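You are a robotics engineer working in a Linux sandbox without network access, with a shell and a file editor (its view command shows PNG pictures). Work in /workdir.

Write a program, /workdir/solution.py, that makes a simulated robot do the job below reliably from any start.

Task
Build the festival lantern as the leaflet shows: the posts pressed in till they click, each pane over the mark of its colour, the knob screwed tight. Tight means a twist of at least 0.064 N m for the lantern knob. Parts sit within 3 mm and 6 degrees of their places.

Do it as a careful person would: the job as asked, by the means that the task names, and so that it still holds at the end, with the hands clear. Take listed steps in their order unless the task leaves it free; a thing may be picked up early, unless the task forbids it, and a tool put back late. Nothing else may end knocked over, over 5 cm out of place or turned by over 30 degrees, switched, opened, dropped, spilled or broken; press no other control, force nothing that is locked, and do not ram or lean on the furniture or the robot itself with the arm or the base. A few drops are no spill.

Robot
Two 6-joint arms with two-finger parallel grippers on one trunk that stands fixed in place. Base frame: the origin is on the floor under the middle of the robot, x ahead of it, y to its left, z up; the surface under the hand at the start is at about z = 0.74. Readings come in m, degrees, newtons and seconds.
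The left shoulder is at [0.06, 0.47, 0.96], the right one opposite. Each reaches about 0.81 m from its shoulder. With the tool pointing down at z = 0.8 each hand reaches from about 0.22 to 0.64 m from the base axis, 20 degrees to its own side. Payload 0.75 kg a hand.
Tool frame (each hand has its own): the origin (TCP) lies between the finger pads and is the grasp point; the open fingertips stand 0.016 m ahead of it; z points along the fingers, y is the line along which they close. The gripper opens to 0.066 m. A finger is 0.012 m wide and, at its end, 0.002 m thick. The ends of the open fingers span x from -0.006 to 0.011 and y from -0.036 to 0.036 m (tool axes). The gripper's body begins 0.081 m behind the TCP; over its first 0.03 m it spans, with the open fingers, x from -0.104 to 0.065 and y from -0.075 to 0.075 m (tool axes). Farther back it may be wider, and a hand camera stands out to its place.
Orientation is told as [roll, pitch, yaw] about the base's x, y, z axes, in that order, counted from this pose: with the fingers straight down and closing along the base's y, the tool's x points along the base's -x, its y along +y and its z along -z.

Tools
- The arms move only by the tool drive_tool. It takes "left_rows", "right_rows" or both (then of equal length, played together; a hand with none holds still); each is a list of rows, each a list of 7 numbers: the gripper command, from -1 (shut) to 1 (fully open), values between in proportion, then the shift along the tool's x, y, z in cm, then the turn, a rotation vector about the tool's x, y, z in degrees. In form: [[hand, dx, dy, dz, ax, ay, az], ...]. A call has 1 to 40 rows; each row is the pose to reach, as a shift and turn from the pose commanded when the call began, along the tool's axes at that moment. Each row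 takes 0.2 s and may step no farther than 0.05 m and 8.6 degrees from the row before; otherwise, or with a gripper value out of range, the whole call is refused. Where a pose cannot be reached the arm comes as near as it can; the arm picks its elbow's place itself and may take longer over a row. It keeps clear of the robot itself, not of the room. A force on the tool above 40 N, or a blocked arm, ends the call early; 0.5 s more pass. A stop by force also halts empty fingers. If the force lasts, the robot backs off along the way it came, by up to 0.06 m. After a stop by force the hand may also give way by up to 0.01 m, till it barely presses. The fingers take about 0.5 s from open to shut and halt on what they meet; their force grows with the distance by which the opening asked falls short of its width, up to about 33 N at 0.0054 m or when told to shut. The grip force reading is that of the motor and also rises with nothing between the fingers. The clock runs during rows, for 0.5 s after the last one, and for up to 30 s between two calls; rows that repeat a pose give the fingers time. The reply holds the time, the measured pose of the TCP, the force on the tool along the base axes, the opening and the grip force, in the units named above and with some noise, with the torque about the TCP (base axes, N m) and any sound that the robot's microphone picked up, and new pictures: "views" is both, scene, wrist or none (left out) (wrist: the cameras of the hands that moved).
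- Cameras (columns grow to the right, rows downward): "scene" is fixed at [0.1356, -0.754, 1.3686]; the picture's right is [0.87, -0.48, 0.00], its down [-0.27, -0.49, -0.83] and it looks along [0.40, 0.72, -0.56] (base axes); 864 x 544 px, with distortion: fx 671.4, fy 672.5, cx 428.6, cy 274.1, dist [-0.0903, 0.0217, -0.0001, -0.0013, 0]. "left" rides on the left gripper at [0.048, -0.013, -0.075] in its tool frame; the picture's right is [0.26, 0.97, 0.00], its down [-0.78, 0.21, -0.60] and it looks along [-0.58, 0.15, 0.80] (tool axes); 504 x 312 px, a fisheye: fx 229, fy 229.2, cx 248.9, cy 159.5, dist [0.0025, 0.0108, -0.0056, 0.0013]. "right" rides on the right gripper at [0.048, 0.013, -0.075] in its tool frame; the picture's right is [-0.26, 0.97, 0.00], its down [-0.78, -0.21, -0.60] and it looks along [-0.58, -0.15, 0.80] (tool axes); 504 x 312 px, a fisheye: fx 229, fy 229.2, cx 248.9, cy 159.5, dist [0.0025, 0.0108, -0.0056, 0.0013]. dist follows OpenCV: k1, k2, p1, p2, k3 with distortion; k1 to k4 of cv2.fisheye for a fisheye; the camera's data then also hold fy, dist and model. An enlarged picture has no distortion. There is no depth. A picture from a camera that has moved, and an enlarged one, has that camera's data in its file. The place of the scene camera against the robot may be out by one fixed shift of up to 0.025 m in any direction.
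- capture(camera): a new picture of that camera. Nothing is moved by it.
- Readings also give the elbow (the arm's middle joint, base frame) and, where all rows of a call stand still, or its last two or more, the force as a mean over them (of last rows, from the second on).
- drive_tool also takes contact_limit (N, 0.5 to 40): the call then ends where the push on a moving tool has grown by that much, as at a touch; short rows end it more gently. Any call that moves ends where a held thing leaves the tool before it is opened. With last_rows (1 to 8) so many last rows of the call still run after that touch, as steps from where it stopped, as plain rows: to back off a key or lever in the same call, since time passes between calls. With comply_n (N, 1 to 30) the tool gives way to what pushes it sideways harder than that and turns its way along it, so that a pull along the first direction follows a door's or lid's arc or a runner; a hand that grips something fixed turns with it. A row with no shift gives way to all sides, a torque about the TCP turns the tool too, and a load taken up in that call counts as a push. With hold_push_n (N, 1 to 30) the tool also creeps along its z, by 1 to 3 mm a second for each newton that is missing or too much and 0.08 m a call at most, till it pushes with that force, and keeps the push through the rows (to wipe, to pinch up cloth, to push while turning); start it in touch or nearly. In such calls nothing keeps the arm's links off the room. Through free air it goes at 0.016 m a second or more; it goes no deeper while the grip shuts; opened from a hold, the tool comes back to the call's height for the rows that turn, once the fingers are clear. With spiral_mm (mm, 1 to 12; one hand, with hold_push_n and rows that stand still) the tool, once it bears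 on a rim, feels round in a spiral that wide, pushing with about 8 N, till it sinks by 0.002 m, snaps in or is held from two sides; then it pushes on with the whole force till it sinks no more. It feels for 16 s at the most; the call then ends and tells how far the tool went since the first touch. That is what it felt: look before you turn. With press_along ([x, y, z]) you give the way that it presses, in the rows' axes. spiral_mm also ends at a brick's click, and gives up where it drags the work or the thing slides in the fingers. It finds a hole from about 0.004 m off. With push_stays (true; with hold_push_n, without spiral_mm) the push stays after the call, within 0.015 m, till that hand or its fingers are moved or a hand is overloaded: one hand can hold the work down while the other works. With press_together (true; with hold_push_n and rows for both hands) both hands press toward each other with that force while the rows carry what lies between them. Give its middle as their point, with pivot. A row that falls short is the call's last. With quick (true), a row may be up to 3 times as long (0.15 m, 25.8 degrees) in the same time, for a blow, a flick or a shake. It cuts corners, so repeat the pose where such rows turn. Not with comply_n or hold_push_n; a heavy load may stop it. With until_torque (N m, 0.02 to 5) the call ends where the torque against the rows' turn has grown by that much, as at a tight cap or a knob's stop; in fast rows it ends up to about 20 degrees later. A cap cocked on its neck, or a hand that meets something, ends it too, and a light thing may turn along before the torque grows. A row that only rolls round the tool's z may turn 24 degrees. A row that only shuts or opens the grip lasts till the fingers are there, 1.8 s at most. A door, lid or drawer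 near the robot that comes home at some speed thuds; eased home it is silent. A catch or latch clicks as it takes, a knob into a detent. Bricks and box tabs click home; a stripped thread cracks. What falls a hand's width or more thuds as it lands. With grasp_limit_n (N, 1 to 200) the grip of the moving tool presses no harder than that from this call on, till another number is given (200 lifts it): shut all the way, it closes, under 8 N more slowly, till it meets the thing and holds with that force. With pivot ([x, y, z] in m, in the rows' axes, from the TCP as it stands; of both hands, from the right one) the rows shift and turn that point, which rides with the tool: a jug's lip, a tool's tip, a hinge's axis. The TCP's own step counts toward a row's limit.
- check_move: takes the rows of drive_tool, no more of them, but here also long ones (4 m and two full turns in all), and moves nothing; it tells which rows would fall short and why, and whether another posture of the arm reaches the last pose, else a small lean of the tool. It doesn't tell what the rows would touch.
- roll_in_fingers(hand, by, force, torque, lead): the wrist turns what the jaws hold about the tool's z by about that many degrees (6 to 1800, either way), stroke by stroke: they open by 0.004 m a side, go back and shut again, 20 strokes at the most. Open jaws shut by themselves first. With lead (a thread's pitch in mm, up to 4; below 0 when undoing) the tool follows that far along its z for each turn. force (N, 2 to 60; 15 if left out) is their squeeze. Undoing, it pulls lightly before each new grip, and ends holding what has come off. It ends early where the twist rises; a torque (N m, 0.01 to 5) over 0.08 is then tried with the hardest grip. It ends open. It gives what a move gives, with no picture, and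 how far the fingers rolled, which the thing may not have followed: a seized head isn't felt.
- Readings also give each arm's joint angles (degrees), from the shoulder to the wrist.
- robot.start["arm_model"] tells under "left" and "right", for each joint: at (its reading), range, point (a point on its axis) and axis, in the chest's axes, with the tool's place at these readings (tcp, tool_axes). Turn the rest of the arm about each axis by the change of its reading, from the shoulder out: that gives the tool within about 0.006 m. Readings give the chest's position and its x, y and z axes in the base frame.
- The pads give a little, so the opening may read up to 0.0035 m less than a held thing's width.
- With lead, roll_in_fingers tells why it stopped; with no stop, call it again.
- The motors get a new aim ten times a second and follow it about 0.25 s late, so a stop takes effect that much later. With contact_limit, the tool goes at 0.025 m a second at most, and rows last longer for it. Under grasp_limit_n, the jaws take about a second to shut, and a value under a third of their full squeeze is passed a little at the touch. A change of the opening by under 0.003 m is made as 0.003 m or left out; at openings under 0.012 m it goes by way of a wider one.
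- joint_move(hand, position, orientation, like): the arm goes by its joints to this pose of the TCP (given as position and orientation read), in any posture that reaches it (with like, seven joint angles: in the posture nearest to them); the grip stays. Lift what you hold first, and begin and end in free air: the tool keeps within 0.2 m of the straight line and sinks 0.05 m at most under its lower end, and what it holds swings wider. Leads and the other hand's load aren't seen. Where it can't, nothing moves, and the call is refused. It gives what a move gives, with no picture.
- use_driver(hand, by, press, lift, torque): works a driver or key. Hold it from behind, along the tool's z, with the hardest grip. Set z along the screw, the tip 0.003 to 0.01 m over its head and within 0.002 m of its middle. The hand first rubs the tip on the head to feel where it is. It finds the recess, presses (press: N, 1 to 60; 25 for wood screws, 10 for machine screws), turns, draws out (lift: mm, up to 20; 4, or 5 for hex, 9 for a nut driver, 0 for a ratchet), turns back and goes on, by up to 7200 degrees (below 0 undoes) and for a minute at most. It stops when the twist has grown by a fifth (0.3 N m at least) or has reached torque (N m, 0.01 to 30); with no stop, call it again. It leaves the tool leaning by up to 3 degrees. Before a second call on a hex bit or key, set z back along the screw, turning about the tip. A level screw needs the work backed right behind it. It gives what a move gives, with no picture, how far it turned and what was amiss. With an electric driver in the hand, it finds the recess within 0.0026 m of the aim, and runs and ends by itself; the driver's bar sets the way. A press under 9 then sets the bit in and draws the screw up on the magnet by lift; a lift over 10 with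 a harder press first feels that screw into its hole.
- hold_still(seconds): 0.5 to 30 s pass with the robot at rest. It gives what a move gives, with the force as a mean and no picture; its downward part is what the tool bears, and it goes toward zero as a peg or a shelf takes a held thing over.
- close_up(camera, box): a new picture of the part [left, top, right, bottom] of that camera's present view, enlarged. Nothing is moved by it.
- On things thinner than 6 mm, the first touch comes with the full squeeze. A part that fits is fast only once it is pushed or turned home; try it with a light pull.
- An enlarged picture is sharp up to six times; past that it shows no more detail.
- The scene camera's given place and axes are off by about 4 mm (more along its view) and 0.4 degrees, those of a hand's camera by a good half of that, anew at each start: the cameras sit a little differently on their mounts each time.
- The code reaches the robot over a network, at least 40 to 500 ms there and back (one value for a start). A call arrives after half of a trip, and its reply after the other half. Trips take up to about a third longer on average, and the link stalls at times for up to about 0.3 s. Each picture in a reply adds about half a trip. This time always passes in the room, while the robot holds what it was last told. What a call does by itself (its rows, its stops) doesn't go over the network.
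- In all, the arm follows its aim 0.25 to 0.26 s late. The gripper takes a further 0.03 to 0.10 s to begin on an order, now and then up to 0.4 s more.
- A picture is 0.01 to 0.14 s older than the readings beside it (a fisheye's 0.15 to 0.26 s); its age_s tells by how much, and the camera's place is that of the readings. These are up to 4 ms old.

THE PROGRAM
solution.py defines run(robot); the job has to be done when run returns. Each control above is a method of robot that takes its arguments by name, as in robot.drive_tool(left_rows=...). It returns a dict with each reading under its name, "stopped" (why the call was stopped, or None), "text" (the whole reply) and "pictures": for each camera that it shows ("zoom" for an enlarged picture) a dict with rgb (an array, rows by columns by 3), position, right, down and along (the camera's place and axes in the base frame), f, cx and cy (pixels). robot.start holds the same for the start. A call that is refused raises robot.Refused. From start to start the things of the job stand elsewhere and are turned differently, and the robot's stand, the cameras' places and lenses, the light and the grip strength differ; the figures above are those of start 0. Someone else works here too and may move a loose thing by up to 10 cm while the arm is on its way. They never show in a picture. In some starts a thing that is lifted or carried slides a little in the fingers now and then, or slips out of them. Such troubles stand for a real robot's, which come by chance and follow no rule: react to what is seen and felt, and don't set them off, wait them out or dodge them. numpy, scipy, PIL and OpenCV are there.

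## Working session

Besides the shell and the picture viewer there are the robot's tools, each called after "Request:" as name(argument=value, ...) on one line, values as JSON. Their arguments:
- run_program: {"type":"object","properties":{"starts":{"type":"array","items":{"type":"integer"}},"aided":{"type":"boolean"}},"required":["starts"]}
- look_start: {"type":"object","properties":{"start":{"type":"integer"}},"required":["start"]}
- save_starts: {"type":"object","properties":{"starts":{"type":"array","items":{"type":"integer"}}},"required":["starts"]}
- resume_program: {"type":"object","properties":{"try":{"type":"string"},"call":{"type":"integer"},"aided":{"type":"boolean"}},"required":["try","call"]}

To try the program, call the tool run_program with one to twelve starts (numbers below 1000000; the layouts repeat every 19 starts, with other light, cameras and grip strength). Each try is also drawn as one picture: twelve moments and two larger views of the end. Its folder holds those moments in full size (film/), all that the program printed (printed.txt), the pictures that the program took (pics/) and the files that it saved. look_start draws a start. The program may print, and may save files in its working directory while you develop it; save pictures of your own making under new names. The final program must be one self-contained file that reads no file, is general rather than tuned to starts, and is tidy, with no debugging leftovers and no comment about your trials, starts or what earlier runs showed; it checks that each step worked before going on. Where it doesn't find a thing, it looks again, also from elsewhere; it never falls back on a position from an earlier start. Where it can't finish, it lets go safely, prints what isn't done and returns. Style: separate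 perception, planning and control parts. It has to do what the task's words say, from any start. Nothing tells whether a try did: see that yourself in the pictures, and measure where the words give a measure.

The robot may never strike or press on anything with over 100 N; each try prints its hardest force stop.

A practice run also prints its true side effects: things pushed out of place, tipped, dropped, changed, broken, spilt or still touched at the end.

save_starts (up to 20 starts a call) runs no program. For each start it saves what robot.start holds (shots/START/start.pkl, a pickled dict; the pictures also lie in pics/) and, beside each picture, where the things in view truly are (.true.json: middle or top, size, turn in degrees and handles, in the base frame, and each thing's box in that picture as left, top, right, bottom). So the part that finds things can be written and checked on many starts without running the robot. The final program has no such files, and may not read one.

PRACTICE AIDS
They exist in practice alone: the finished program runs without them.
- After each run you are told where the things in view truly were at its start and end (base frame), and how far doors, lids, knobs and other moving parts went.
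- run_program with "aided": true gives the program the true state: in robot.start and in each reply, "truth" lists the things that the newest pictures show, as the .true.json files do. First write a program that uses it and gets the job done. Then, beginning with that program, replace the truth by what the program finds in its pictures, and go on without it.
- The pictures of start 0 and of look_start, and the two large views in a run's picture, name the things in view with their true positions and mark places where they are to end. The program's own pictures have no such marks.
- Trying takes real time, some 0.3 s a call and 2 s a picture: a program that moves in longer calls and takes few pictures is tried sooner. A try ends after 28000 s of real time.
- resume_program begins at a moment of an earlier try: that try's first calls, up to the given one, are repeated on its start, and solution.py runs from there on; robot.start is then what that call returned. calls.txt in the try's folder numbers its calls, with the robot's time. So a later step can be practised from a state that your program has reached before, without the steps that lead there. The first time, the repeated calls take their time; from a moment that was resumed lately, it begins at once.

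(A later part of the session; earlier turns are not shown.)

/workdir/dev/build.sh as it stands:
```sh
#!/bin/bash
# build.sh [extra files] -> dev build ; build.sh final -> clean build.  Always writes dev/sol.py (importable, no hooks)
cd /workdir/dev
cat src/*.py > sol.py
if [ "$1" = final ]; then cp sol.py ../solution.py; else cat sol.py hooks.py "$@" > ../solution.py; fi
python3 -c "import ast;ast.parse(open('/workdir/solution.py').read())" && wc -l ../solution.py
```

```bash
cd /workdir && cat dev/src/g_look.py dev/hooks.py dev/resume.sh dev/tr.sh
```

```text
# ======================================================================================
# Looking
# ======================================================================================

# The places on the table at which each hand looks when it searches.
SEARCH_PLACES = {"right": [(0.33, -0.27), (0.52, -0.2), (0.5, -0.48), (0.38, -0.05), (0.3, -0.55)],
                 "left": [(0.42, 0.22), (0.38, 0.05), (0.45, 0.4)]}
# For each kind of thing: the height of its frame over the table, and the least score and share that count as seen.
SIGNS = {"base": (22 * MM, 0.25, 0.56), "rack": (0, 0.3, 0.55), "tray": (0, 0.25, 0.4), "candle": (2 * MM, 0.3, 0.65),
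         "ring": (12 * MM, 0.4, 0.5), "dome": (3 * MM, 0.5, 0.5), "knob": (2 * MM, 0.45, 0.5), "post": (PEG, 0.5, 0.5),
         "pane": (0, 0.5, 0.55)}


def loose_spread(kind, shifts, turn=3.0, tilt=1.0):
    """The uncertainty of a thing that stands somewhere; the turn of a round one does not matter."""
    return spread_of(shifts, (tilt, tilt, 0.05 if kind in ROUND_KINDS else turn))


class Lookout:
    """Moves the hand cameras about, and keeps the world up to date by what they see."""

    def __init__(self, arms, world):
        self.arms, self.world = arms, world
        self.sightings, self.placing = [], 0
        self.table_pictures = []

    def clearance(self, arm):
        held = self.world.on(arm)
        load = (held[0].shape, held[0].local) if held else None
        return Clearance(self.world, max(arm.opening, (arm.grip + 1) / 2 * FULL_OPENING), load, held)

    def withdraw(self, arm, least=0.0):
        """Lifts a hand straight up till it is clear of everything, or as far as it can."""
        clearance, target = self.clearance(arm), None
        for height in np.arange(0.01, 0.17, 0.01):
            if arm.chain.line(arm.q, shift(z=height) @ arm.pose, 0.02) is None:
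                break
            target = shift(z=height) @ arm.pose
            if height >= least and clearance(target) > 0.015:
                break
        if target is not None:
            arm.slide(target, 8 * MM, free=False)

    def go(self, arm, q):
        """Takes a hand, with what it holds, to a posture by a free way."""
        if not arm.anchored:
            arm.anchor()
        path = None if q is None else plan_route(arm.chain, self.clearance(arm), arm.q, q)
        if path is None:
            raise Upset(f"the {arm.side} hand finds no free way")
        arm.travel(path)

    def view(self, arm, target, distance, roll=0, tilt=0):
        """Takes a hand to where it sees a point. Tells whether it can."""
        if not self.world.on(arm):
            arm.set_opening(FULL_OPENING)
        q = free_view(arm.chain, self.clearance(arm), target, distance, roll * DEG, tilt * DEG)
        if q is not None:
            self.go(arm, q)
        return q is not None

    def park(self, arm):
        side = 1 if arm.side == "left" else -1
        self.go(arm, arm.chain.joints(frame(tool_rotation(side * 10 * DEG), (0.36, side * 0.52, 1.04))))

    def call(self, side):
        """The arm of one side, with the other one out of its way."""
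        for arm in self.arms.values():
            if arm.side != side and abs(arm.pose[1, 3]) < 0.49:
                self.park(arm)
        return self.arms[side]

    def close_up(self, arm, thing, border=8):
        return arm.close_up(apply(thing.pose, self.world.group(thing).corners), border)

    def fit(self, picture, thing, spread, slides=()):
        others = self.world.scenery([thing, *self.world.landmarks(thing)])
        return fit_slid(picture, self.world.group(thing), thing.pose, spread, others, slides)

    def measure(self, arm, thing, spread, picture=None, slides=()):
        """Places a thing exactly by a close-up. Tells whether it was there."""
        fit = self.fit(picture or self.close_up(arm, thing), thing, spread, slides)
        seen = fit.share > SIGNS[thing.kind][2] - 0.01 * len(self.world.on(thing, "pane")) and fit.count > 8
        if seen:
            thing.put(fit.pose, thing.holder)
        return seen

    def recognise(self, arm, view, thing, tries=3):
        """Looks for a thing in a wide picture, and makes sure of it by a close-up. Tells whether it was found."""
        height, least_score, least_share = SIGNS[thing.kind]
        before, parts, fits = thing.pose, self.world.on(thing), []
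        tilt = 0.3 if thing.kind in ("base", "rack") else 1
        for score, pose in view.spot(pattern_with(thing.kind, height, parts), tries):
            thing.put(shift(z=height) @ pose)
            if thing.kind == "base" and len(parts) < 8 and abs(wrap(yaw_of(pose) - yaw_of(before))) > np.pi / 2:
                thing.put(thing.pose @ upright((0, 0, 0), np.pi))
            if score > least_score and view.picture.shows(apply(thing.pose, thing.shape.corners)).mean() > 0.6:
                fits.append((score, self.fit(view.picture, thing, loose_spread(thing.kind, (3, 3, 2), tilt=tilt))))
        for _, fit in sorted(fits, key=lambda found: -found[0] - found[1].share)[:2]:
            thing.put(fit.pose)
            if fit.share > 0.7 * least_share and self.measure(arm, thing, loose_spread(thing.kind, 2, 1.5, 1.5 * tilt)):
                return True
        thing.put(before)
        return False

    def search(self, arm, things, near=()):
        """Looks from one place after the other till all these things are found."""
        missing = list(things)
        for roll, distance in ((0, 0.4), (50, 0.33), (-50, 0.33), (0, 0.27)):
            for place in [*near, *SEARCH_PLACES[arm.side]]:
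                if not self.view(arm, np.array([*place[:2], TABLE]), distance, roll):
                    continue
                self.table_pictures.append(arm.capture())
                view = TopView(self.table_pictures[-1], others=[(ROBOT_PLATE, np.eye(4))])
                missing = [thing for thing in missing if not self.recognise(arm, view, thing)]
                if not missing:
                    return
        raise Trouble("cannot find the " + " and the ".join(thing.kind for thing in missing))

    def spot_base(self, picture, base):
        """Finds the base in a picture whose own pose is only roughly known."""
        score, pose = TopView(picture, others=[(ROBOT_PLATE, np.eye(4))]).spot(PATTERNS["base"], 1)[0]
        pose = shift(z=BASE_HEIGHT) @ pose
        if abs(wrap(yaw_of(pose) - yaw_of(base.pose))) > np.pi / 2:
            pose = pose @ upright((0, 0, 0), np.pi)
        fit = fit_pose([picture], BASE, pose, spread_of((3, 3, 10), 3), [(ROBOT_PLATE, np.eye(4))])
        found = score > 0.45 and fit.share > 0.6
        if found:
            base.put(fit.pose)
        return found

    def find_base(self, arm, base):
        if self.spot_base(arm.capture(), base):
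            return
        for place in [(0.38, -0.05), (0.38, -0.2), (0.42, 0.05), *SEARCH_PLACES[arm.side]]:
            if self.view(arm, np.array([*place, TABLE]), 0.36, 0, 10) and self.spot_base(arm.capture(), base):
                return
        raise Trouble("cannot find the base")

    def count_sightings(self, arm):
        return sum(sighting[0] == arm.side for sighting in self.sightings)

    def calibrate(self, arm, base):
        """Sights the base from several sides, to learn where the arm and its camera truly are."""
        chains = {side: one.chain for side, one in self.arms.items()}
        arm.set_opening(FULL_OPENING)
        for q in calibration_postures(arm.chain, Clearance(self.world, FULL_OPENING), base.pose, 5):
            self.go(arm, q)
            self.table_pictures.append(arm.capture())
            before, rough = base.pose, self.count_sightings(arm) < 2
            if rough:
                self.spot_base(self.table_pictures[-1], base)
            picture = self.close_up(arm, base)
            fit = self.fit(picture, base, spread_of(2, 1) if rough else spread_of(4, 1.5))
            base.put(before)
            if fit.share > SIGNS["base"][2]:
                self.sightings.append((arm.side, picture.q, inv(picture.pose) @ fit.pose, self.placing))
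                base.put(calibrate(chains, self.sightings)[self.placing])

    def find_rack(self, arm, rack, near=()):
        """Finds the rack, and makes sure that its row is not taken for one that begins a place earlier or later."""
        self.search(arm, [rack], near)
        self.view(arm, apply(rack.pose, (2.5 * RACK_PITCH, 0.05, 0.04)), 0.36)
        picture, pose, fits = self.close_up(arm, rack, 40), rack.pose, []
        for places in (0, -1, 1):
            rack.put(pose @ shift(x=places * RACK_PITCH))
            fits.append(self.fit(picture, rack, loose_spread("rack", 2, 1, 0.5)))
        rack.put(max(fits, key=lambda fit: fit.share).pose)

    def read_colours(self, arm, rack):
        """Tells the panes in the rack by their colours, two of each."""
        panes = self.world.on(rack, "pane")
        for roll in (None, 0, 40, -40):
            if roll is not None and not self.view(arm, panes[2].position + UP * 0.08, 0.3, roll, 15):
                continue
            picture = arm.close_up(np.vstack([apply(pane.pose, PANE.corners) for pane in panes]))
            for pane in panes:
                pane.colour = pane_colour(picture, pane.pose, self.world.scenery([pane])) or pane.colour
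            if sorted(str(pane.colour) for pane in panes) == sorted(MARK_COLOURS):
                return
        raise Trouble("cannot tell the colours of the panes")

    def free_table(self, base):
        """The grid over the table and the room at each of its cells, by the pictures taken so far."""
        for picture in self.table_pictures:
            picture.pose = picture.chain.pose(picture.q) @ picture.chain.mount
        views = [TopView(picture, others=[(ROBOT_PLATE, np.eye(4))]) for picture in self.table_pictures]
        return views[0].grid, free_table(views, base.position - UP * BASE_HEIGHT)



# ---------------------------------------------------------------- development hooks
import pickle, time, traceback, sys, types, io, base64, zlib
np.set_printoptions(suppress=True, precision=1, linewidth=200)
LOG = []; PICS = []; MOVES = []; NOTES = []; FITS = []; CKPT = {}; TRACE = []; DEPTH = [0]; CALL0 = [0]; EVENTS = []
def ncall(): return CALL0[0] + len(LOG) - 1
def tr(*a):
    TRACE.append('%4d %5.0f ' % (ncall(), ROBOT.t) + ' ' * DEPTH[0] + ' '.join(str(x) for x in a))
def mmdeg(g): return np.r_[g[:3] * 1e3, g[3:] / DEG]
def _strip(r):
    r = dict(r); r['pictures'] = {c: {k: v for k, v in p.items() if k != 'rgb'} for c, p in r.get('pictures', {}).items()}; return r
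class Rec:
    def __init__(s, robot):
        s.r = robot; s.start = robot.start; s.Refused = robot.Refused; s.real = {}; s.t = robot.start.get('t', 0); s.truth = robot.start.get('truth')
        LOG.append(('start', {}, _strip(robot.start)))
    def __getattr__(s, name):
        f = getattr(s.r, name)
        def g(**k):
            t0 = time.time()
            try: r = f(**k)
            except s.Refused as e:
                tr('REFUSED', name, e); raise
            s.real[name] = s.real.get(name, 0) + time.time() - t0
            LOG.append((name, k, _strip(r))); s.t = r.get('t', s.t); s.truth = r.get('truth', s.truth)
            odd = {a: b for a, b in r.items() if not a.startswith(('left_', 'right_', 'chest', 'text', 'truth', 'pictures', 'arm_model', 'mean force')) and a != 't' and 'allow a turn' not in a and b is not None and name not in ('capture', 'close_up')}
            if odd: tr('!', name, str(odd.get('stopped') or '')[:200], str({a: b for a, b in odd.items() if 'stopped' not in a})[:200])
            return r
        return g
_as_picture = Arm.as_picture
def _as_picture2(self, data):
    p = _as_picture(self, data); p.index = len(PICS); p.call = ncall(); p.tool = self.pose
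    PICS.append(dict(side=self.side, pose=p.pose, tool=p.tool, q=p.q, opening=self.opening, call=ncall(), f=data['f'], cx=data['cx'], cy=data['cy'], position=np.array(data['position'])))
    return p
Arm.as_picture = _as_picture2
_creep = Arm.creep
def _creep2(self, path, *a, **k):
    q0 = self.q.copy(); lag = self.lag.copy(); aim0 = self.aim.copy(); r = _creep(self, path, *a, **k)
    MOVES.append(dict(side=self.side, q0=q0, aim0=aim0, path=np.array(path), q=self.q.copy(), aim=self.aim.copy(), lag=lag, stopped=r, call=ncall(), k=k, a=a))
    tr('creep', len(path), 'miss', mmdeg(gap(self.chain.pose(path[-1]), self.pose)), 'F', np.array(self.reply[self.side + '_force']), 'op %.1f' % (self.opening * 1e3))
    return r
Arm.creep = _creep2
_fit_pose, _fit_slid, INNER = fit_pose, fit_slid, [0]
def fit_slid(picture, shape, expected, covariance, others, slides):
    INNER[0] = 1; f = _fit_slid(picture, shape, expected, covariance, others, slides); INNER[0] = 0
    return _note_fit(f, [picture], shape, expected, covariance, others)
def fit_pose(pictures, shape, expected, covariance, others=(), keep=3):
    f = _fit_pose(pictures, shape, expected, covariance, others, keep)
    return f if INNER[0] else _note_fit(f, pictures, shape, expected, covariance, others)
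def _note_fit(f, pictures, shape, expected, covariance, others):
    names = {id(v): k for k, v in SHAPES.items()}
    members = [(names.get(id(s)), T) for s, T in getattr(shape, 'members', [(shape, np.eye(4))])]
    FITS.append(dict(index=[p.index for p in pictures], call=pictures[0].call, members=members, expected=expected, cov=covariance, others=[(names.get(id(s)), T) for s, T in others], pose=f.pose, share=f.share, count=f.count))
    tr('fit#%d' % (len(FITS) - 1), members[0][0], 'pic', pictures[0].call, 'share %.2f n %.0f' % (f.share, f.count), mmdeg(gap(expected, f.pose)), 'at', f.pose[:3, 3] * 1e3)
    return f
def _show(x):
    if isinstance(x, Thing): return x.kind
    if isinstance(x, Arm): return x.side
    if isinstance(x, (str, bool, np.bool_)): return str(x)
    if isinstance(x, float): return '%.4f' % x
    return ''
def _wrap(cls, name, after=None):
    f = getattr(cls, name, None)
    if f is None: return
    def g(self, *a, **k):
        if after is None: tr('>', name, *[s for s in map(_show, a) if s])
        DEPTH[0] += 1; n = len(LOG)
        try: r = f(self, *a, **k)
        except Trouble as e:
            if not getattr(e, 'told', 0): e.told = 1; tr('RAISE', type(e).__name__, e); EVENTS.append('%d:%s' % (ncall(), e))
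            raise
        finally: DEPTH[0] -= 1
        if after: tr(name, after(self, r, len(LOG) - n, *a))
        elif _show(r): tr('<', name, _show(r))
        return r
    setattr(cls, name, g)
for _n in [n for n, v in vars(Job).items() if callable(v) and not n.startswith('_') and n not in ('height', 'emptiest', 'work', 'find_lantern', 'measure_held', 'release', 'call', 'count_clicks')]: _wrap(Job, _n)
for _n in ('search', 'calibrate', 'read_colours', 'park', 'recognise'): _wrap(Lookout, _n)
_wrap(Arm, 'settle', lambda s, r, n, *a: 'miss %.2f calls %d wl %.2f q %s' % (r * 1e3, n, s.wrist_lag / DEG, (s.q / DEG).round()))
_wrap(Arm, 'sink', lambda s, r, n, tip, goal: '%s F %s' % ((apply(s.pose, tip) - goal) * 1e3, np.array(s.reply[s.side + '_force'])))
_wrap(Arm, 'press', lambda s, r, n, *a: 'clicks %s calls %d' % (s.clicks, n))
_wrap(Arm, 'bear_down', lambda s, r, n, *a: '%.0f at %s F %s op %.1f' % (a[1], s.pose[:3, 3] * 1e3, np.array(s.reply[s.side + '_force']), s.opening * 1e3))
_wrap(Arm, 'move_fingers', lambda s, r, n, *a: 'op %.1f f %.0f' % (s.opening * 1e3, s.reply[s.side + '_grasp_force']))
_wrap(Arm, 'screw', lambda s, r, n, *a: '%s force %.1f q %.0f z %.1f' % (r, a[0], s.q[5] / DEG, s.pose[2, 3] * 1e3))
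_wrap(Job, 'height', lambda s, r, n, *a: '%.1f' % (r * 1e3))
_wrap(Lookout, 'go', lambda s, r, n, arm, q: '%s %s' % (arm.pose[:3, 3] * 1e3, (q / DEG).round()))
class _P(pickle.Pickler):
    def persistent_id(self, o):
        if isinstance(o, Rec): return 'robot'
        if isinstance(o, Shape): return 'shape ' + next(k for k, v in SHAPES.items() if v is o)
        if isinstance(o, Picture): return 'none'
        if isinstance(o, type) and o.__module__ == Job.__module__: return 'class ' + o.__name__
class _U(pickle.Unpickler):
    def persistent_load(self, s):
        w = s.split(); return ROBOT if s == 'robot' else None if s == 'none' else SHAPES[w[1]] if w[0] == 'shape' else globals()[w[1]]
def checkpoint(job, name):
    for a in job.arms.values(): a.reply = _strip(a.reply)
    b = io.BytesIO(); _P(b).dump(job); CKPT[ncall()] = b.getvalue(); tr('CKPT', name)
class _Steps(list):
    def pop(self, i):
        r = list.pop(self, i); JOB.steps = list(self); checkpoint(JOB, r[0]); JOB.steps = self; return r
_init = Job.__init__
def _init2(self, robot):
    globals()['JOB'] = self
    if 'RESUME' in globals() and robot.start['t'] > 1:
        one = min(RESUME, key=lambda r: abs(r[2] - robot.start['t']))
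        CALL0[0] = one[0]; old = _U(io.BytesIO(zlib.decompress(base64.b64decode(one[1])))).load(); self.__dict__.update(old.__dict__)
        self.look.table_pictures = []
    else: _init(self, robot)
    if 'prepare' in globals(): prepare(self)
    self.steps = _Steps(self.steps)
Job.__init__ = _init2
_run = run
def run(robot):
    robot = Rec(robot); t0 = time.time(); globals()['ROBOT'] = robot
    try:
        (globals().get('experiment') or _run)(robot)
    except Exception:
        print(traceback.format_exc()[-130:]); tr(traceback.format_exc())
    finally:
        if 'JOB' in globals(): NOTES.append(('cal', {s: (a.chain.offsets, a.chain.mount) for s, a in JOB.arms.items()})); print('left to do', len(JOB.steps), EVENTS[:8])
        pickle.dump(dict(log=LOG, pics=PICS, moves=MOVES, notes=NOTES, fits=FITS, ckpt=CKPT), open('log.pkl', 'wb')); open('trace.txt', 'w').write('\n'.join(TRACE) + '\n')
        print('real %.0f s' % (time.time() - t0), 'pics', len(PICS), 'cpu %.0f' % time.process_time())
#!/bin/bash
# resume.sh RUN:CALL,RUN:CALL [extra files] : dev build that resumes from checkpoints
cd /workdir/dev; python3 - "$1" <<'P'
import pickle,sys,zlib,base64
out=[]
for a in sys.argv[1].split(','):
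    run,c=a.split(':'); c=int(c); d=pickle.load(open('/workdir/runs/%s/log.pkl'%run,'rb'))
    t=[float(l.split()[1]) for l in open('/workdir/runs/%s/trace.txt'%run) if 'CKPT' in l and int(l.split()[0])==c][0]
    out.append((c,base64.b64encode(zlib.compress(d['ckpt'][c])),t))
open('/workdir/tmp/resume.py','w').write('\nRESUME = %r\n'%out)
P
shift; ./build.sh /workdir/tmp/resume.py "$@"
#!/bin/bash
# tr.sh RUN FROM TO : part of a trace
awk -v a=${2:-0} -v b=${3:-99999} '$1+0>=a && $1+0<=b && $1 ~ /^[0-9]+$/' /workdir/runs/$1/trace.txt | grep -v "allow a turn" | sed -E 's/^ *([0-9]+) +[0-9]+ +/\1 /; s/ +/ /g; s/\[ /[/g; s/\. / /g; s/\.\]/]/g' | cut -c1-${W:-200}
```

View /workdir/runs/021_start115/film.png

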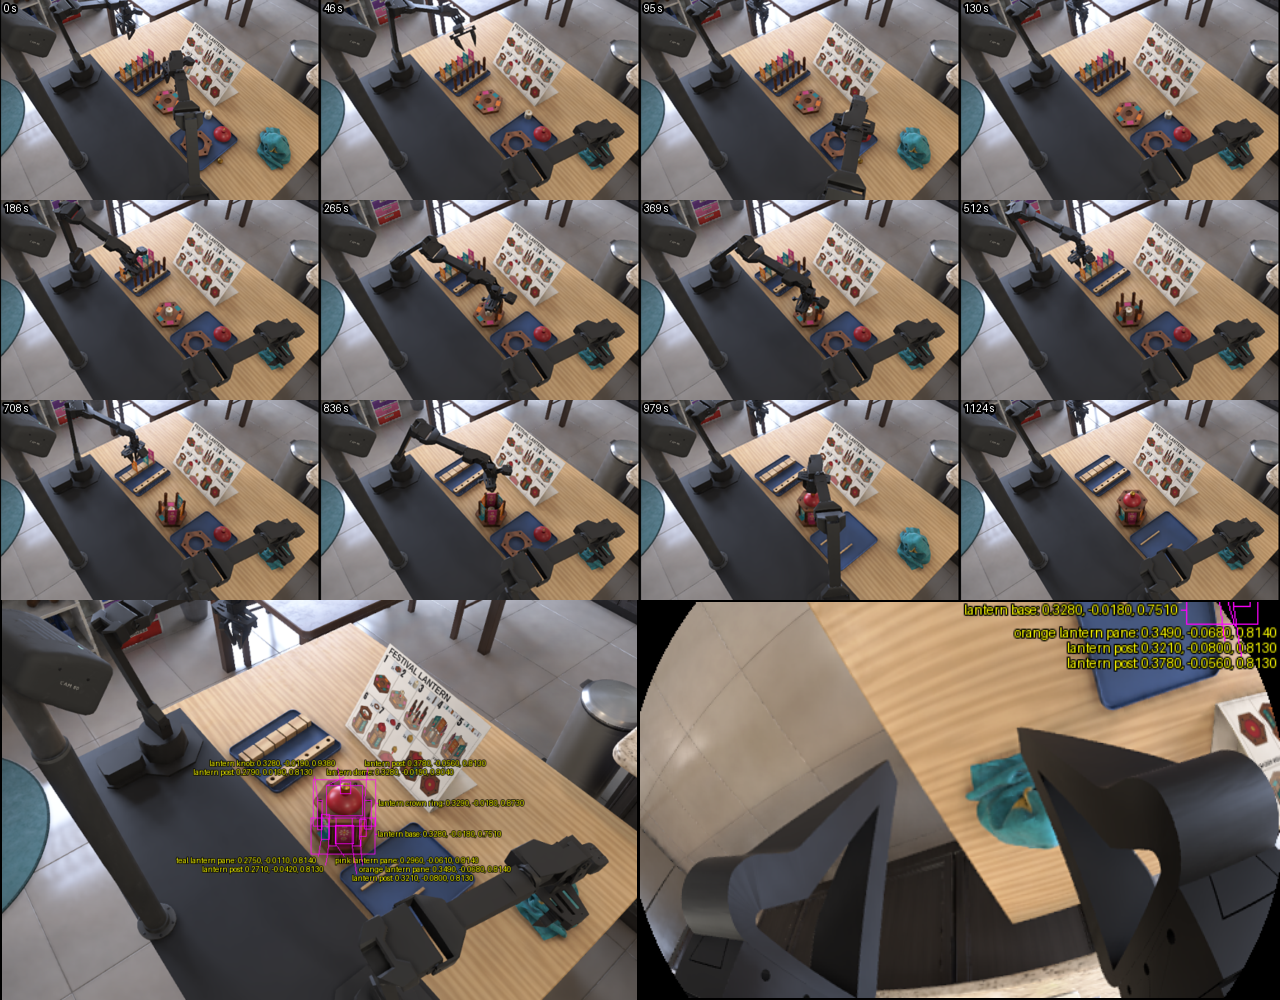

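```bash
cd /workdir; W=170 dev/tr.sh 021_start101 395 450
```

```text
395 go [231.6 -77.4 990.7] [70 41 42 5 89 -27]
396 fit#111 base pic 396 share 0.80 n 1099 [-0.4 0.1 0.1 0 -0 0 ] at [287.6 -79.8 761.8]
397 fit#112 pane pic 397 share 0.98 n 62 [0.4 0 -0.3 0 -0.3 -0 ] at [232.4 -72.4 886.7]
398 creep 1 miss [-2.1 0.4 -1 0.4 -0.1 -0 ] F [3.3 -6.5 0 ] op 2.2
399 creep 2 miss [-0.2 0.2 0.8 -0.1 -0 -0 ] F [2.1 -6 0.3] op 2.2
399 > lower left pane
399 > enter left pane
402 settle miss 0.29 calls 3 wl -0.45 q [70 40 45 6 86 -27]
403 sink [-0.4 0.6 -0.5] F [-0.1 0.8 0.2]
403 < enter True
404 creep 6 miss [-0.1 -0.8 -2.2 -0.2 -0.3 -0.1] F [-2.3 2.7 1.1] op 2.2
404 height 88.7
405 creep 22 miss [0.4 -0.7 -1.1 -0.2 0 -0.1] F [0 -1.2 0.8] op 2.2
405 height 1.8
405 < lower True
407 move_fingers op 24.1 f 0
408 creep 6 miss [-0.2 -0.1 -0.9 0.2 0.2 -0.1] F [0 -0.2 -1.8] op 24.1
408 > check_seated left pane
409 fit#113 base pic 409 share 0.75 n 1116 [-0.2 -0.7 0.2 -0 0 0.4] at [287.4 -80.4 761.9]
409 fit#114 pane pic 409 share 0.99 n 19 [0.2 -0 0.1 0.1 0.3 -0.4] at [234.3 -74 762 ]
409 CKPT a pane
409 > turn_lantern
409 > haul 0.0170 0.0340
409 > park left
410 go [355.8 521 1044 ] [-11 -10 105 1 87 0]
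410 > grasp right base 0.0340 0.0400
411 go [281.2 -143.3 917.6] [57 13 102 -1 63 61]
412 fit#115 base pic 412 share 0.74 n 869 [0.2 0.1 -0.8 0.2 -0.2 0 ] at [287.6 -80.3 761.1]
413 creep 3 miss [0.7 0.4 0.9 -0.2 -0.1 -0.1] F [-0.2 1.2 2.1] op 33.8
414 creep 4 miss [-0.2 0.3 -0.1 0.1 -0 -0.2] F [-0.3 0.3 1.2] op 33.8
415 settle miss 0.36 calls 1 wl -0.32 q [57 16 105 -1 56 62]
416 sink [0.5 0.2 -0.2] F [-0.3 -0.5 0.8]
417 move_fingers op 16.7 f 25
419 creep 46 miss [1.3 0.8 -0.7 0.2 -0.6 0.1] F [3.5 6.8 -1.4] op 16.2
422 move_fingers op 34.2 f 0
423 creep 6 miss [-1 -0.7 -0.8 -0.3 0.2 0.1] F [-0.2 0.5 -2.1] op 34.2
424 fit#116 base pic 424 share 0.26 n 315 [1.5 2.1 0.3 -0.1 -0.1 1.2] at [291 -76.9 761.4]
424 RAISE Upset the lantern is not where it was
424 > take_stock
425 creep 4 miss [-0.7 -1.1 0.2 0 0.1 0 ] F [0.2 0.3 -1.7] op 34.2
426 go [240.4 -161.6 951.4] [61 -3 116 -1 55 -2]
427 fit#117 base pic 427 share 0.32 n 622 [-0.3 -0.9 -0.2 -0.1 -0.1 -3.7] at [289.3 -80 760.9]
427 > search right
428 go [236.4 -168 1040.3] [61 -1 96 -1 83 -2]
429 > recognise right base
429 fit#118 base pic 429 share 0.58 n 940 [2.2 1.5 -3.3 -0.2 -0.3 -2.3] at [251.2 -49.5 758.7]
429 fit#119 base pic 429 share 0.37 n 593 [1.3 2.9 1.7 -0 0.1 -4.8] at [241.3 -66.1 763.7]
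429 fit#120 base pic 429 share 0.31 n 436 [-1.5 0.1 -1.7 -0.2 -0.2 -3.8] at [217.5 -80.9 760.3]
430 fit#121 base pic 430 share 0.74 n 1192 [-0.3 0.3 2.3 0.2 0.2 -0.2] at [250.9 -49.2 761 ]
430 < recognise True
430 > turn_lantern
430 > haul 0.0170 0.0340
430 > grasp right base 0.0340 0.0400
431 go [303 -80.9 914.4] [59 25 85 -1 68 -3]
432 fit#122 base pic 432 share 0.73 n 883 [0.3 -0.4 -0.1 -0.2 0 -0.1] at [251.2 -49.6 760.9]
433 creep 3 miss [0.4 1 -1.4 0.5 -0.2 0.1] F [-1.8 -2.4 0.8] op 34.0
434 creep 3 miss [-0.2 -1.4 -2.7 -0.3 0 -0.2] F [-0.6 -0.6 1.2] op 34.0
435 settle miss 1.06 calls 1 wl -0.30 q [59 27 87 -2 63 -3]
436 sink [-0.2 1.3 1.5] F [0.4 -0.1 1.5]
437 move_fingers op 16.7 f 25
438 creep 14 miss [4.1 -1.2 0.3 -0.1 0.1 -1.6] F [-3 -5.4 0.3] op 16.9
441 move_fingers op 33.8 f 0
442 creep 6 miss [0.6 1.1 1.2 0.2 -0.1 -0 ] F [0.4 1.6 -2.4] op 33.8
443 fit#123 base pic 443 share 0.72 n 878 [-1 4.3 0.2 -0.4 -0.1 -5.4] at [254.9 -45 761.1]
443 CKPT turning the lantern
443 > set_pane
443 > mount left pane
443 > park right
444 go [357.8 -519.3 1042.4] [-8 -10 105 -1 83 -1]
444 > take left pane
444 > grasp left pane 0.0240 0.0320
445 go [358.2 176.9 885.1] [44 19 100 1 63 -41]
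446 fit#124 pane pic 446 share 0.45 n 17 [-4.9 -1 -0 0.2 -1.3 -0.9] at [351.7 178.4 744.4]
446 RAISE Upset the pane is not where it was
446 > take_stock
447 move_fingers op 44.2 f 0
448 creep 4 miss [0.6 -1.1 4.5 -0.5 -0.4 0 ] F [0.3 -0.2 -2.7] op 44.2
449 go [220.3 45.6 954.9] [68 15 93 1 65 -0]
450 fit#125 base pic 450 share 0.77 n 1359 [-0.6 -0.7 1.2 0.2 0 0.1] at [254.3 -45.7 762.3]
```

```bash
cd /workdir && for r in 114 101 104 115 116 117; do echo "== $r"; awk '/> turn_lantern/{p=1} /CKPT turning/{if(p)exit} p' runs/021_start$r/trace.txt | grep -E "grasp|move_fingers op 1|creep [0-9][0-9]|fit#|sink|RAISE| go " | sed -E 's/^ *([0-9]+) +[0-9]+ +/\1 /; s/ +/ /g; s/\[ /[/g' | cut -c1-130 | head -24; done
```

```text
== 114
396 go [357.6 518.6 1043.6] [-8. -10. 105. -3. 84. 6.]
396 > grasp right base 0.0340 0.0400
397 go [394.9 -53.5 916. ] [50. 40. 59. 3. 82. -11.]
398 fit#114 base pic 398 share 0.71 n 794 [1.8 -0.5 2.2 -0. 0.3 -0. ] at [342.3 -24.4 761.9]
405 sink [-0.3 -1.2 -1.9] F [-4.1 -4.8 -0.7]
406 move_fingers op 16.5 f 31
407 creep 29 miss [-3.6 1.3 -1.1 -0.2 0.4 1.3] F [-3.1 -2.7 -2. ] op 16.7
412 fit#115 base pic 412 share 0.69 n 813 [-2.8 2.4 -0. 0.2 -0. 3.7] at [335.1 -20.7 761.8]
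412 > grasp right base 0.0340 0.0400
413 go [396.4 -31.5 921.7] [51. 44. 50. 3. 86. -25.]
414 fit#116 base pic 414 share 0.74 n 955 [1.4 -0.3 -0.4 0.1 0.1 0. ] at [336.5 -21. 761.5]
418 sink [0.3 -0.2 1.8] F [-1.4 -0.6 0.8]
419 move_fingers op 16.5 f 31
420 creep 21 miss [1. -0.2 0.8 0.3 -0.1 1. ] F [3. 3.3 -2.3] op 16.7
425 fit#117 base pic 425 share 0.49 n 646 [-5.2 -0.6 -0. 0.2 0. 5.1] at [330.7 -21.8 761.5]
425 RAISE Upset the lantern is not where it was
427 go [287.9 -103. 947.7] [57. 10. 99. 2. 62. -2.]
428 fit#118 base pic 428 share 0.70 n 1291 [-5.1 0.5 0.4 0.3 -0. 6.2] at [330.8 -20.7 761.9]
== 101
410 go [355.8 521. 1044. ] [-11. -10. 105. 1. 87. 0.]
410 > grasp right base 0.0340 0.0400
411 go [281.2 -143.3 917.6] [57. 13. 102. -1. 63. 61.]
412 fit#115 base pic 412 share 0.74 n 869 [0.2 0.1 -0.8 0.2 -0.2 0. ] at [287.6 -80.3 761.1]
416 sink [0.5 0.2 -0.2] F [-0.3 -0.5 0.8]
417 move_fingers op 16.7 f 25
419 creep 46 miss [1.3 0.8 -0.7 0.2 -0.6 0.1] F [3.5 6.8 -1.4] op 16.2
424 fit#116 base pic 424 share 0.26 n 315 [1.5 2.1 0.3 -0.1 -0.1 1.2] at [291. -76.9 761.4]
424 RAISE Upset the lantern is not where it was
426 go [240.4 -161.6 951.4] [61. -3. 116. -1. 55. -2.]
427 fit#117 base pic 427 share 0.32 n 622 [-0.3 -0.9 -0.2 -0.1 -0.1 -3.7] at [289.3 -80. 760.9]
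428 go [236.4 -168. 1040.3] [61. -1. 96. -1. 83. -2.]
429 fit#118 base pic 429 share 0.58 n 940 [2.2 1.5 -3.3 -0.2 -0.3 -2.3] at [251.2 -49.5 758.7]
429 fit#119 base pic 429 share 0.37 n 593 [1.3 2.9 1.7 -0. 0.1 -4.8] at [241.3 -66.1 763.7]
429 fit#120 base pic 429 share 0.31 n 436 [-1.5 0.1 -1.7 -0.2 -0.2 -3.8] at [217.5 -80.9 760.3]
430 fit#121 base pic 430 share 0.74 n 1192 [-0.3 0.3 2.3 0.2 0.2 -0.2] at [250.9 -49.2 761. ]
430 > grasp right base 0.0340 0.0400
431 go [303. -80.9 914.4] [59. 25. 85. -1. 68. -3.]
432 fit#122 base pic 432 share 0.73 n 883 [0.3 -0.4 -0.1 -0.2 0. -0.1] at [251.2 -49.6 760.9]
436 sink [-0.2 1.3 1.5] F [0.4 -0.1 1.5]
437 move_fingers op 16.7 f 25
438 creep 14 miss [4.1 -1.2 0.3 -0.1 0.1 -1.6] F [-3. -5.4 0.3] op 16.9
443 fit#123 base pic 443 share 0.72 n 878 [-1. 4.3 0.2 -0.4 -0.1 -5.4] at [254.9 -45. 761.1]
== 104
377 go [357.7 519.6 1042.5] [-9. -10. 105. 1. 85. 1.]
377 > grasp right base 0.0340 0.0400
378 go [287.8 -98.2 915.6] [58. 20. 91. 1. 71. 63.]
379 fit#111 base pic 379 share 0.60 n 693 [0.1 0.2 0.2 0.1 0.2 0.1] at [292.9 -34.8 761.1]
383 sink [0.8 0.2 0.8] F [-0.7 0.4 0.8]
384 move_fingers op 16.7 f 33
386 creep 47 miss [13. -4.2 0.4 -0. -0.6 -1.6] F [6.9 5.6 0.8] op 17.7
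391 fit#112 base pic 391 share 0.31 n 348 [0.3 0.9 0.3 0.1 0.1 -0.5] at [296.3 -34.9 761.3]
391 RAISE Upset the lantern is not where it was
393 go [249.2 -122.5 949.5] [61. 4. 107. 1. 61. -2.]
394 fit#113 base pic 394 share 0.34 n 625 [1.8 0.1 -0.3 -0.1 0. 0.4] at [297.9 -35.8 760.8]
395 go [247.1 -128.5 1039.9] [61. 6. 86. 1. 89. -2.]
396 fit#114 base pic 396 share 0.57 n 826 [0.8 -0.8 -1.1 -0.1 0.2 0.6] at [267.8 -24.8 760.9]
396 fit#115 base pic 396 share 0.26 n 397 [-1.3 1.1 -0.6 -0. -0.1 1.1] at [253.7 -85.9 761.4]
396 fit#116 base pic 396 share 0.35 n 515 [-1.3 0.5 -0.6 -0. 0.1 -0.4] at [256.7 -41.5 761.4]
397 fit#117 base pic 397 share 0.68 n 964 [-0.1 1.1 1. 0.2 -0.3 -0.1] at [267.7 -23.6 761.9]
398 go [356.4 -517.2 1042.7] [-10. -10. 105. 1. 87. -1.]
398 > grasp left base 0.0340 0.0400
399 go [203.7 -16.8 917.6] [74. 34. 68. 0. 78. -23.]
400 fit#118 base pic 400 share 0.67 n 949 [0.3 -0.1 -1. -0.3 -0.1 0.2] at [267.9 -23.7 761. ]
404 sink [0.5 0.7 -1.1] F [-0.3 1.1 1. ]
405 move_fingers op 16.7 f 33
411 fit#119 base pic 411 share 0.69 n 982 [1.8 -3.6 -0.1 0. -0.1 -2.1] at [266.5 -27.3 760.9]
== 115
400 go [358.1 518.5 1040.4] [-8. -10. 105. -3. 83. 1.]
400 > grasp right base 0.0340 0.0400
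401 go [266.6 23.7 914.8] [68. 41. 56. -2. 84. 9.]
402 fit#115 base pic 402 share 0.66 n 981 [0.8 0.8 1. 0.1 -0.1 0. ] at [317.6 -6.6 760.5]
406 sink [-0.8 -0.4 -0.7] F [-2.2 -1.9 0.5]
407 move_fingers op 16.6 f 30
408 creep 28 miss [5.3 -0.7 -0.4 -0.1 -0.1 -1. ] F [-2.2 -3.5 -2.5] op 16.6
413 fit#116 base pic 413 share 0.72 n 1055 [0.8 -0.6 -0.8 0. 0.3 -1.3] at [324.5 -8. 759.8]
413 > grasp right base 0.0340 0.0400
414 go [286.4 37.7 920.6] [66. 46. 47. -2. 89. 21.]
415 fit#117 base pic 415 share 0.72 n 1035 [-0.5 -1.4 -0.5 -0. -0.3 -0. ] at [324. -9.4 759.3]
419 sink [0.4 1.1 0.7] F [-0.5 -1.7 1.5]
420 move_fingers op 16.6 f 30
421 creep 20 miss [1.9 -0.2 -0.7 -0.1 -0. -1.1] F [1.2 3.7 -2.7] op 16.6
426 fit#118 base pic 426 share 0.67 n 952 [2.6 -3.9 0.3 0.2 0.3 -4.8] at [329.1 -15.5 759.5]
== 116
384 go [355.4 518.7 1038.9] [-9. -10. 106. -0. 84. -4.]
384 > grasp right base 0.0340 0.0400
385 go [267.8 21.5 919.2] [67. 40. 58. 0. 82. 11.]
386 fit#122 base pic 386 share 0.67 n 959 [0.4 0.4 -0.6 -0. -0.2 -0.1] at [318.1 -13.9 762.2]
391 sink [-0.1 1.2 -1.8] F [-1.6 -3.5 0.6]
392 move_fingers op 16.5 f 28
393 creep 29 miss [2.5 -2.3 -1.9 -0.2 0. -1.4] F [-1.7 -3. -1.1] op 16.8
398 fit#123 base pic 398 share 0.46 n 637 [5.6 -1.3 -0.2 -0.2 -0.1 -4. ] at [326.8 -18.2 762. ]
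398 RAISE Upset the lantern is not where it was
400 go [273.4 -100.6 949.8] [60. 9. 101. 0. 60. -1.]
401 fit#124 base pic 401 share 0.65 n 1348 [6.6 -2. -0.1 0.1 -0.2 -4.6] at [327.7 -18.8 762.1]
401 > grasp right base 0.0340 0.0400
402 go [289.7 33.3 917.1] [65. 44. 51. 0. 85. 25.]
403 fit#125 base pic 403 share 0.72 n 973 [0.1 -0.1 -0.1 -0. -0.2 -0.2] at [327.8 -19. 762. ]
407 sink [-0.2 -1.2 -0.9] F [-1.5 -4.6 -0.2]
408 move_fingers op 16.5 f 28
409 creep 21 miss [0.4 -0.1 -0.8 -0.1 -0.1 -1.6] F [2.6 3.8 -2.4] op 16.8
414 fit#126 base pic 414 share 0.42 n 560 [4.2 -0.6 0.7 -0.1 -0.1 -6.1] at [333. -21.4 762.8]
414 RAISE Upset the lantern is not where it was
416 go [277.4 -104. 949.3] [59. 9. 101. 0. 60. -1.]
417 fit#127 base pic 417 share 0.45 n 921 [1.9 -5.3 0.3 -0.3 0. -4.3] at [330.7 -26.2 762.3]
418 go [273.7 -109.7 1039.4] [59. 12. 80. 0. 88. -1.]
419 fit#128 base pic 419 share 0.59 n 1111 [-0.2 -1.2 -0.4 -0.3 0.1 0.7] at [332.8 -28.2 761.6]
419 fit#129 base pic 419 share 0.24 n 241 [-3.4 0.4 0.1 0. -0.1 3.5] at [260.6 -125.6 762.1]
== 117
404 go [358.5 520.5 1045.9] [-10. -10. 106. 1. 81. -1.]
404 > grasp right base 0.0340 0.0400
405 go [263.7 20.5 915.9] [68. 39. 61. -1. 78. 7.]
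406 fit#110 base pic 406 share 0.74 n 1078 [0.5 -0.2 -0.1 -0.3 0.3 -0.1] at [318.9 -14.6 760.5]
413 sink [-0. -1.7 -1.8] F [-1.7 -2. -0.6]
414 move_fingers op 16.5 f 33
415 creep 28 miss [-0.4 -1.3 -2.3 -0.1 -0.2 -1.3] F [-2.2 -3.3 -0.6] op 16.6
420 fit#111 base pic 420 share 0.77 n 1085 [0.7 0.4 0.3 0.2 0.1 -2.1] at [322.2 -16.5 760.8]
420 > grasp right base 0.0340 0.0400
421 go [282. 32. 919.2] [67. 43. 53. -1. 82. 20.]
422 fit#112 base pic 422 share 0.75 n 1034 [-0.3 -0.7 -0. -0.1 -0.2 -0.1] at [321.9 -17.1 760.8]
427 sink [0.8 0.3 2.1] F [0.4 0.4 1.1]
428 move_fingers op 16.5 f 33
429 creep 20 miss [-2.2 1.6 1. 0.3 -0.2 -1.2] F [2.1 4.2 0.6] op 17.0
434 fit#113 base pic 434 share 0.40 n 530 [3.4 -1.8 0.4 0.3 0.1 -3. ] at [325.1 -19.5 761.2]
434 RAISE Upset the lantern is not where it was
436 go [270.4 -103.9 947.8] [60. 9. 101. -1. 58. -1.]
437 fit#114 base pic 437 share 0.41 n 813 [2.2 -5.8 0.3 -0.3 0.1 -0.7] at [323.9 -23.5 761.1]
438 go [268.9 -110.3 1038.1] [60. 12. 79. -1. 87. -1.]
439 fit#115 base pic 439 share 0.55 n 1026 [2. -1.4 -1.5 -0.1 -0.1 -2. ] at [326. -28.4 760.5]
439 fit#116 base pic 439 share 0.32 n 313 [0.5 -0.4 -0.5 -0.2 0. -1.8] at [255.5 -123.4 761.5]
439 fit#117 base pic 439 share 0.28 n 334 [3.4 2. -0.4 0. 0.2 -0.4] at [276.4 -133. 761.6]
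440 fit#118 base pic 440 share 0.75 n 1393 [0.1 0.8 0.4 0.3 -0.1 1. ] at [326.1 -27.6 760.9]
```

```bash
cd /workdir && cat dev/lib.py | head -80; cat dev/fits.py
```

```text
import pickle,json,glob,os,sys,time
from sol import *
np.set_printoptions(suppress=True,precision=2,linewidth=200)
class Fake: pass
class Run:
    def __init__(s,folder,recal=False):
        s.folder=folder if os.path.isdir(folder) else '/workdir/runs/'+folder
        d=pickle.load(open(s.folder+'/log.pkl','rb')); s.log,s.meta,s.moves,s.notes,s.fits=d['log'],d['pics'],d['moves'],d['notes'],d.get('fits')
        s.files=[f for f in sorted(glob.glob(s.folder+'/pics/*.png'),key=lambda f:int(os.path.basename(f).split('_')[0])) if not os.path.basename(f).startswith('000_')]
        st=dict(s.log[0][2])
        if 'arm_model' not in st or 'left' not in st['pictures'] or 'right' not in st['pictures']: st=pickle.load(open('/workdir/shots/%d/start.pkl'%(int(s.folder.split('start')[-1].split('_')[0])%19),'rb'))
        for c in st['pictures']: st['pictures'][c]['rgb']=np.zeros((312,504,3))
        r=Fake(); r.start=st; s.arms={k:Arm(r,k) for k in ('left','right')}
        s.recal=recal
        for n in s.notes:
            if isinstance(n[0],str) and n[0]=='cal':
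                for k,(o,m) in n[1].items(): s.arms[k].chain.offsets,s.arms[k].chain.mount=o,m
        s.byfile={}
        js=[json.load(open(f[:-4]+'.json')) for f in s.files]; j=0
        for m in s.meta:
            for k in range(j,len(js)):
                if abs(js[k]['f']-m['f'])<1e-6 and abs(js[k]['cx']-m['cx'])<1e-6 and norm(np.array(js[k]['position'])-m['position'])<1e-6:
                    m['file']=s.files[k]; m['json']=js[k]; j=k+1; s.byfile[int(os.path.basename(s.files[k]).split('_')[0])]=m; break
    def pic(s,n=None,index=None):
        m=s.byfile[n] if index is None else s.meta[index]; d=dict(m['json']); d['rgb']=cv2.imread(m['file'])[...,::-1].copy(); a=s.arms[m['side']]
        tool=a.chain.pose(m['q']) if s.recal else m['tool']
        p=Picture(d,tool@a.chain.mount if s.recal else m['pose'],a.fingers(tool,m['opening'])); p.q,p.tool,p.opening,p.name=m['q'],tool,m['opening'],os.path.basename(m['file']); return p
def ray(p,uv):
    m=(np.array(uv,float)-p.lens.centre)/p.lens.focal
    if p.lens.fisheye is not None:
        m=least_squares(lambda a:p.lens.project(np.r_[unit(a)*np.sin(norm(a)),np.cos(norm(a))])-uv,m).x
        return p.pose[:3,:3]@np.r_[unit(m)*np.sin(norm(m)),np.cos(norm(m))]
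    return unit(p.pose[:3,:3]@np.r_[m,1])
def on_z(p,uv,z):
    d=ray(p,uv); return p.eye+d*(z-p.eye[2])/d[2]
def tri(obs):
    A=0;b=0
    for p,uv in obs:
        d=ray(p,uv); M=np.eye(3)-np.outer(d,d); A=A+M; b=b+M@p.eye
    x=np.linalg.solve(A,b); return x,[round(norm(np.cross(x-p.eye,ray(p,uv)))*1e3,2) for p,uv in obs]
def ortho(p,o,ex,ey,xr,yr,px,grid=5):
    xs=np.arange(xr[0],xr[1],1/px); ys=np.arange(yr[1],yr[0],-1/px); X,Y=np.meshgrid(xs,ys)
    P=np.array(o)+X[...,None]*1e-3*np.array(ex)+Y[...,None]*1e-3*np.array(ey)
    im=cv2.remap(p.rgb,p.project(P).astype('f4'),None,cv2.INTER_CUBIC).clip(0,255).astype('u1')[...,::-1].copy()
    if grid:
        ov=im.copy()
        for x in range(int(np.ceil(xr[0]/grid))*grid,int(xr[1])+1,grid): u=int(round((x-xr[0])*px)); cv2.line(ov,(u,0),(u,len(ys)),(255,255,255)); cv2.putText(im,str(x),(u+2,12),0,.4,(0,255,255)); cv2.putText(ov,str(x),(u+2,12),0,.4,(0,255,255))
        for y in range(int(np.ceil(yr[0]/grid))*grid,int(yr[1])+1,grid): v=int(round((yr[1]-y)*px)); cv2.line(ov,(0,v),(len(xs),v),(255,255,255)); cv2.putText(im,str(y),(2,v-2),0,.4,(0,255,255)); cv2.putText(ov,str(y),(2,v-2),0,.4,(0,255,255))
        im=cv2.addWeighted(im,.7,ov,.3,0)
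    return im
def side(p,o,xr,yr,px,grid=5):
    d=unit((np.array(o)-p.eye)*[1,1,0]); return ortho(p,o,np.cross(d,UP),UP,xr,yr,px,grid)
def draw(p,items,scale=1.,others=(),bright=1.):
    im=cv2.resize((p.rgb*bright).clip(0,255)[...,::-1].astype('u1'),None,fx=scale,fy=scale,interpolation=cv2.INTER_CUBIC)
    for k,(sh,T) in enumerate(items):
        pts=apply(T,sh.edges(apply(inv(T),p.eye))[0]); ok=p.shows(pts,others)
        for u in p.project(pts[ok]): cv2.circle(im,tuple(int(round(v)) for v in ((u+.5)*scale-.5)*8),6,[(0,255,0),(255,255,0),(0,255,255)][k%3],-1,cv2.LINE_AA,3)
    cv2.putText(im,getattr(p,'name',''),(3,14),0,.5,(0,255,0),1)
    return im
def save(ims,name='a',cols=None):
    cols=cols or len(ims); rows=[]
    for i in range(0,len(ims),cols):
        g=ims[i:i+cols]; h=max(a.shape[0] for a in g); rows.append(np.hstack([np.pad(a,((0,h-a.shape[0]),(0,4),(0,0))) for a in g]))
    w=max(r.shape[1] for r in rows); cv2.imwrite(f'/workdir/tmp/{name}.png',np.vstack([np.pad(r,((0,4),(0,w-r.shape[1]),(0,0))) for r in rows]))
# fits.py RUN n1 n2 ... : overlays of fits -> tmp/a.png
from lib import *
r=Run(sys.argv[1]); ims=[]
for n in sys.argv[2:]:
    raw=n.endswith('r'); f=r.fits[int(n.rstrip('r'))]; p=r.pic(index=f['index'][0]); p.name+=' #%s %.2f'%(n,f['share'])
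    ims.append(draw(p,[] if raw else [(Group([(SHAPES[k],T) for k,T in f['members']]),f['pose'])],1.2 if len(sys.argv)<6 else .9 if len(sys.argv)<11 else .72,[(SHAPES[k],T) for k,T in f['others'] if k],1.15))
save(ims,cols=min(len(ims),4 if len(ims)<9 else 5))
```

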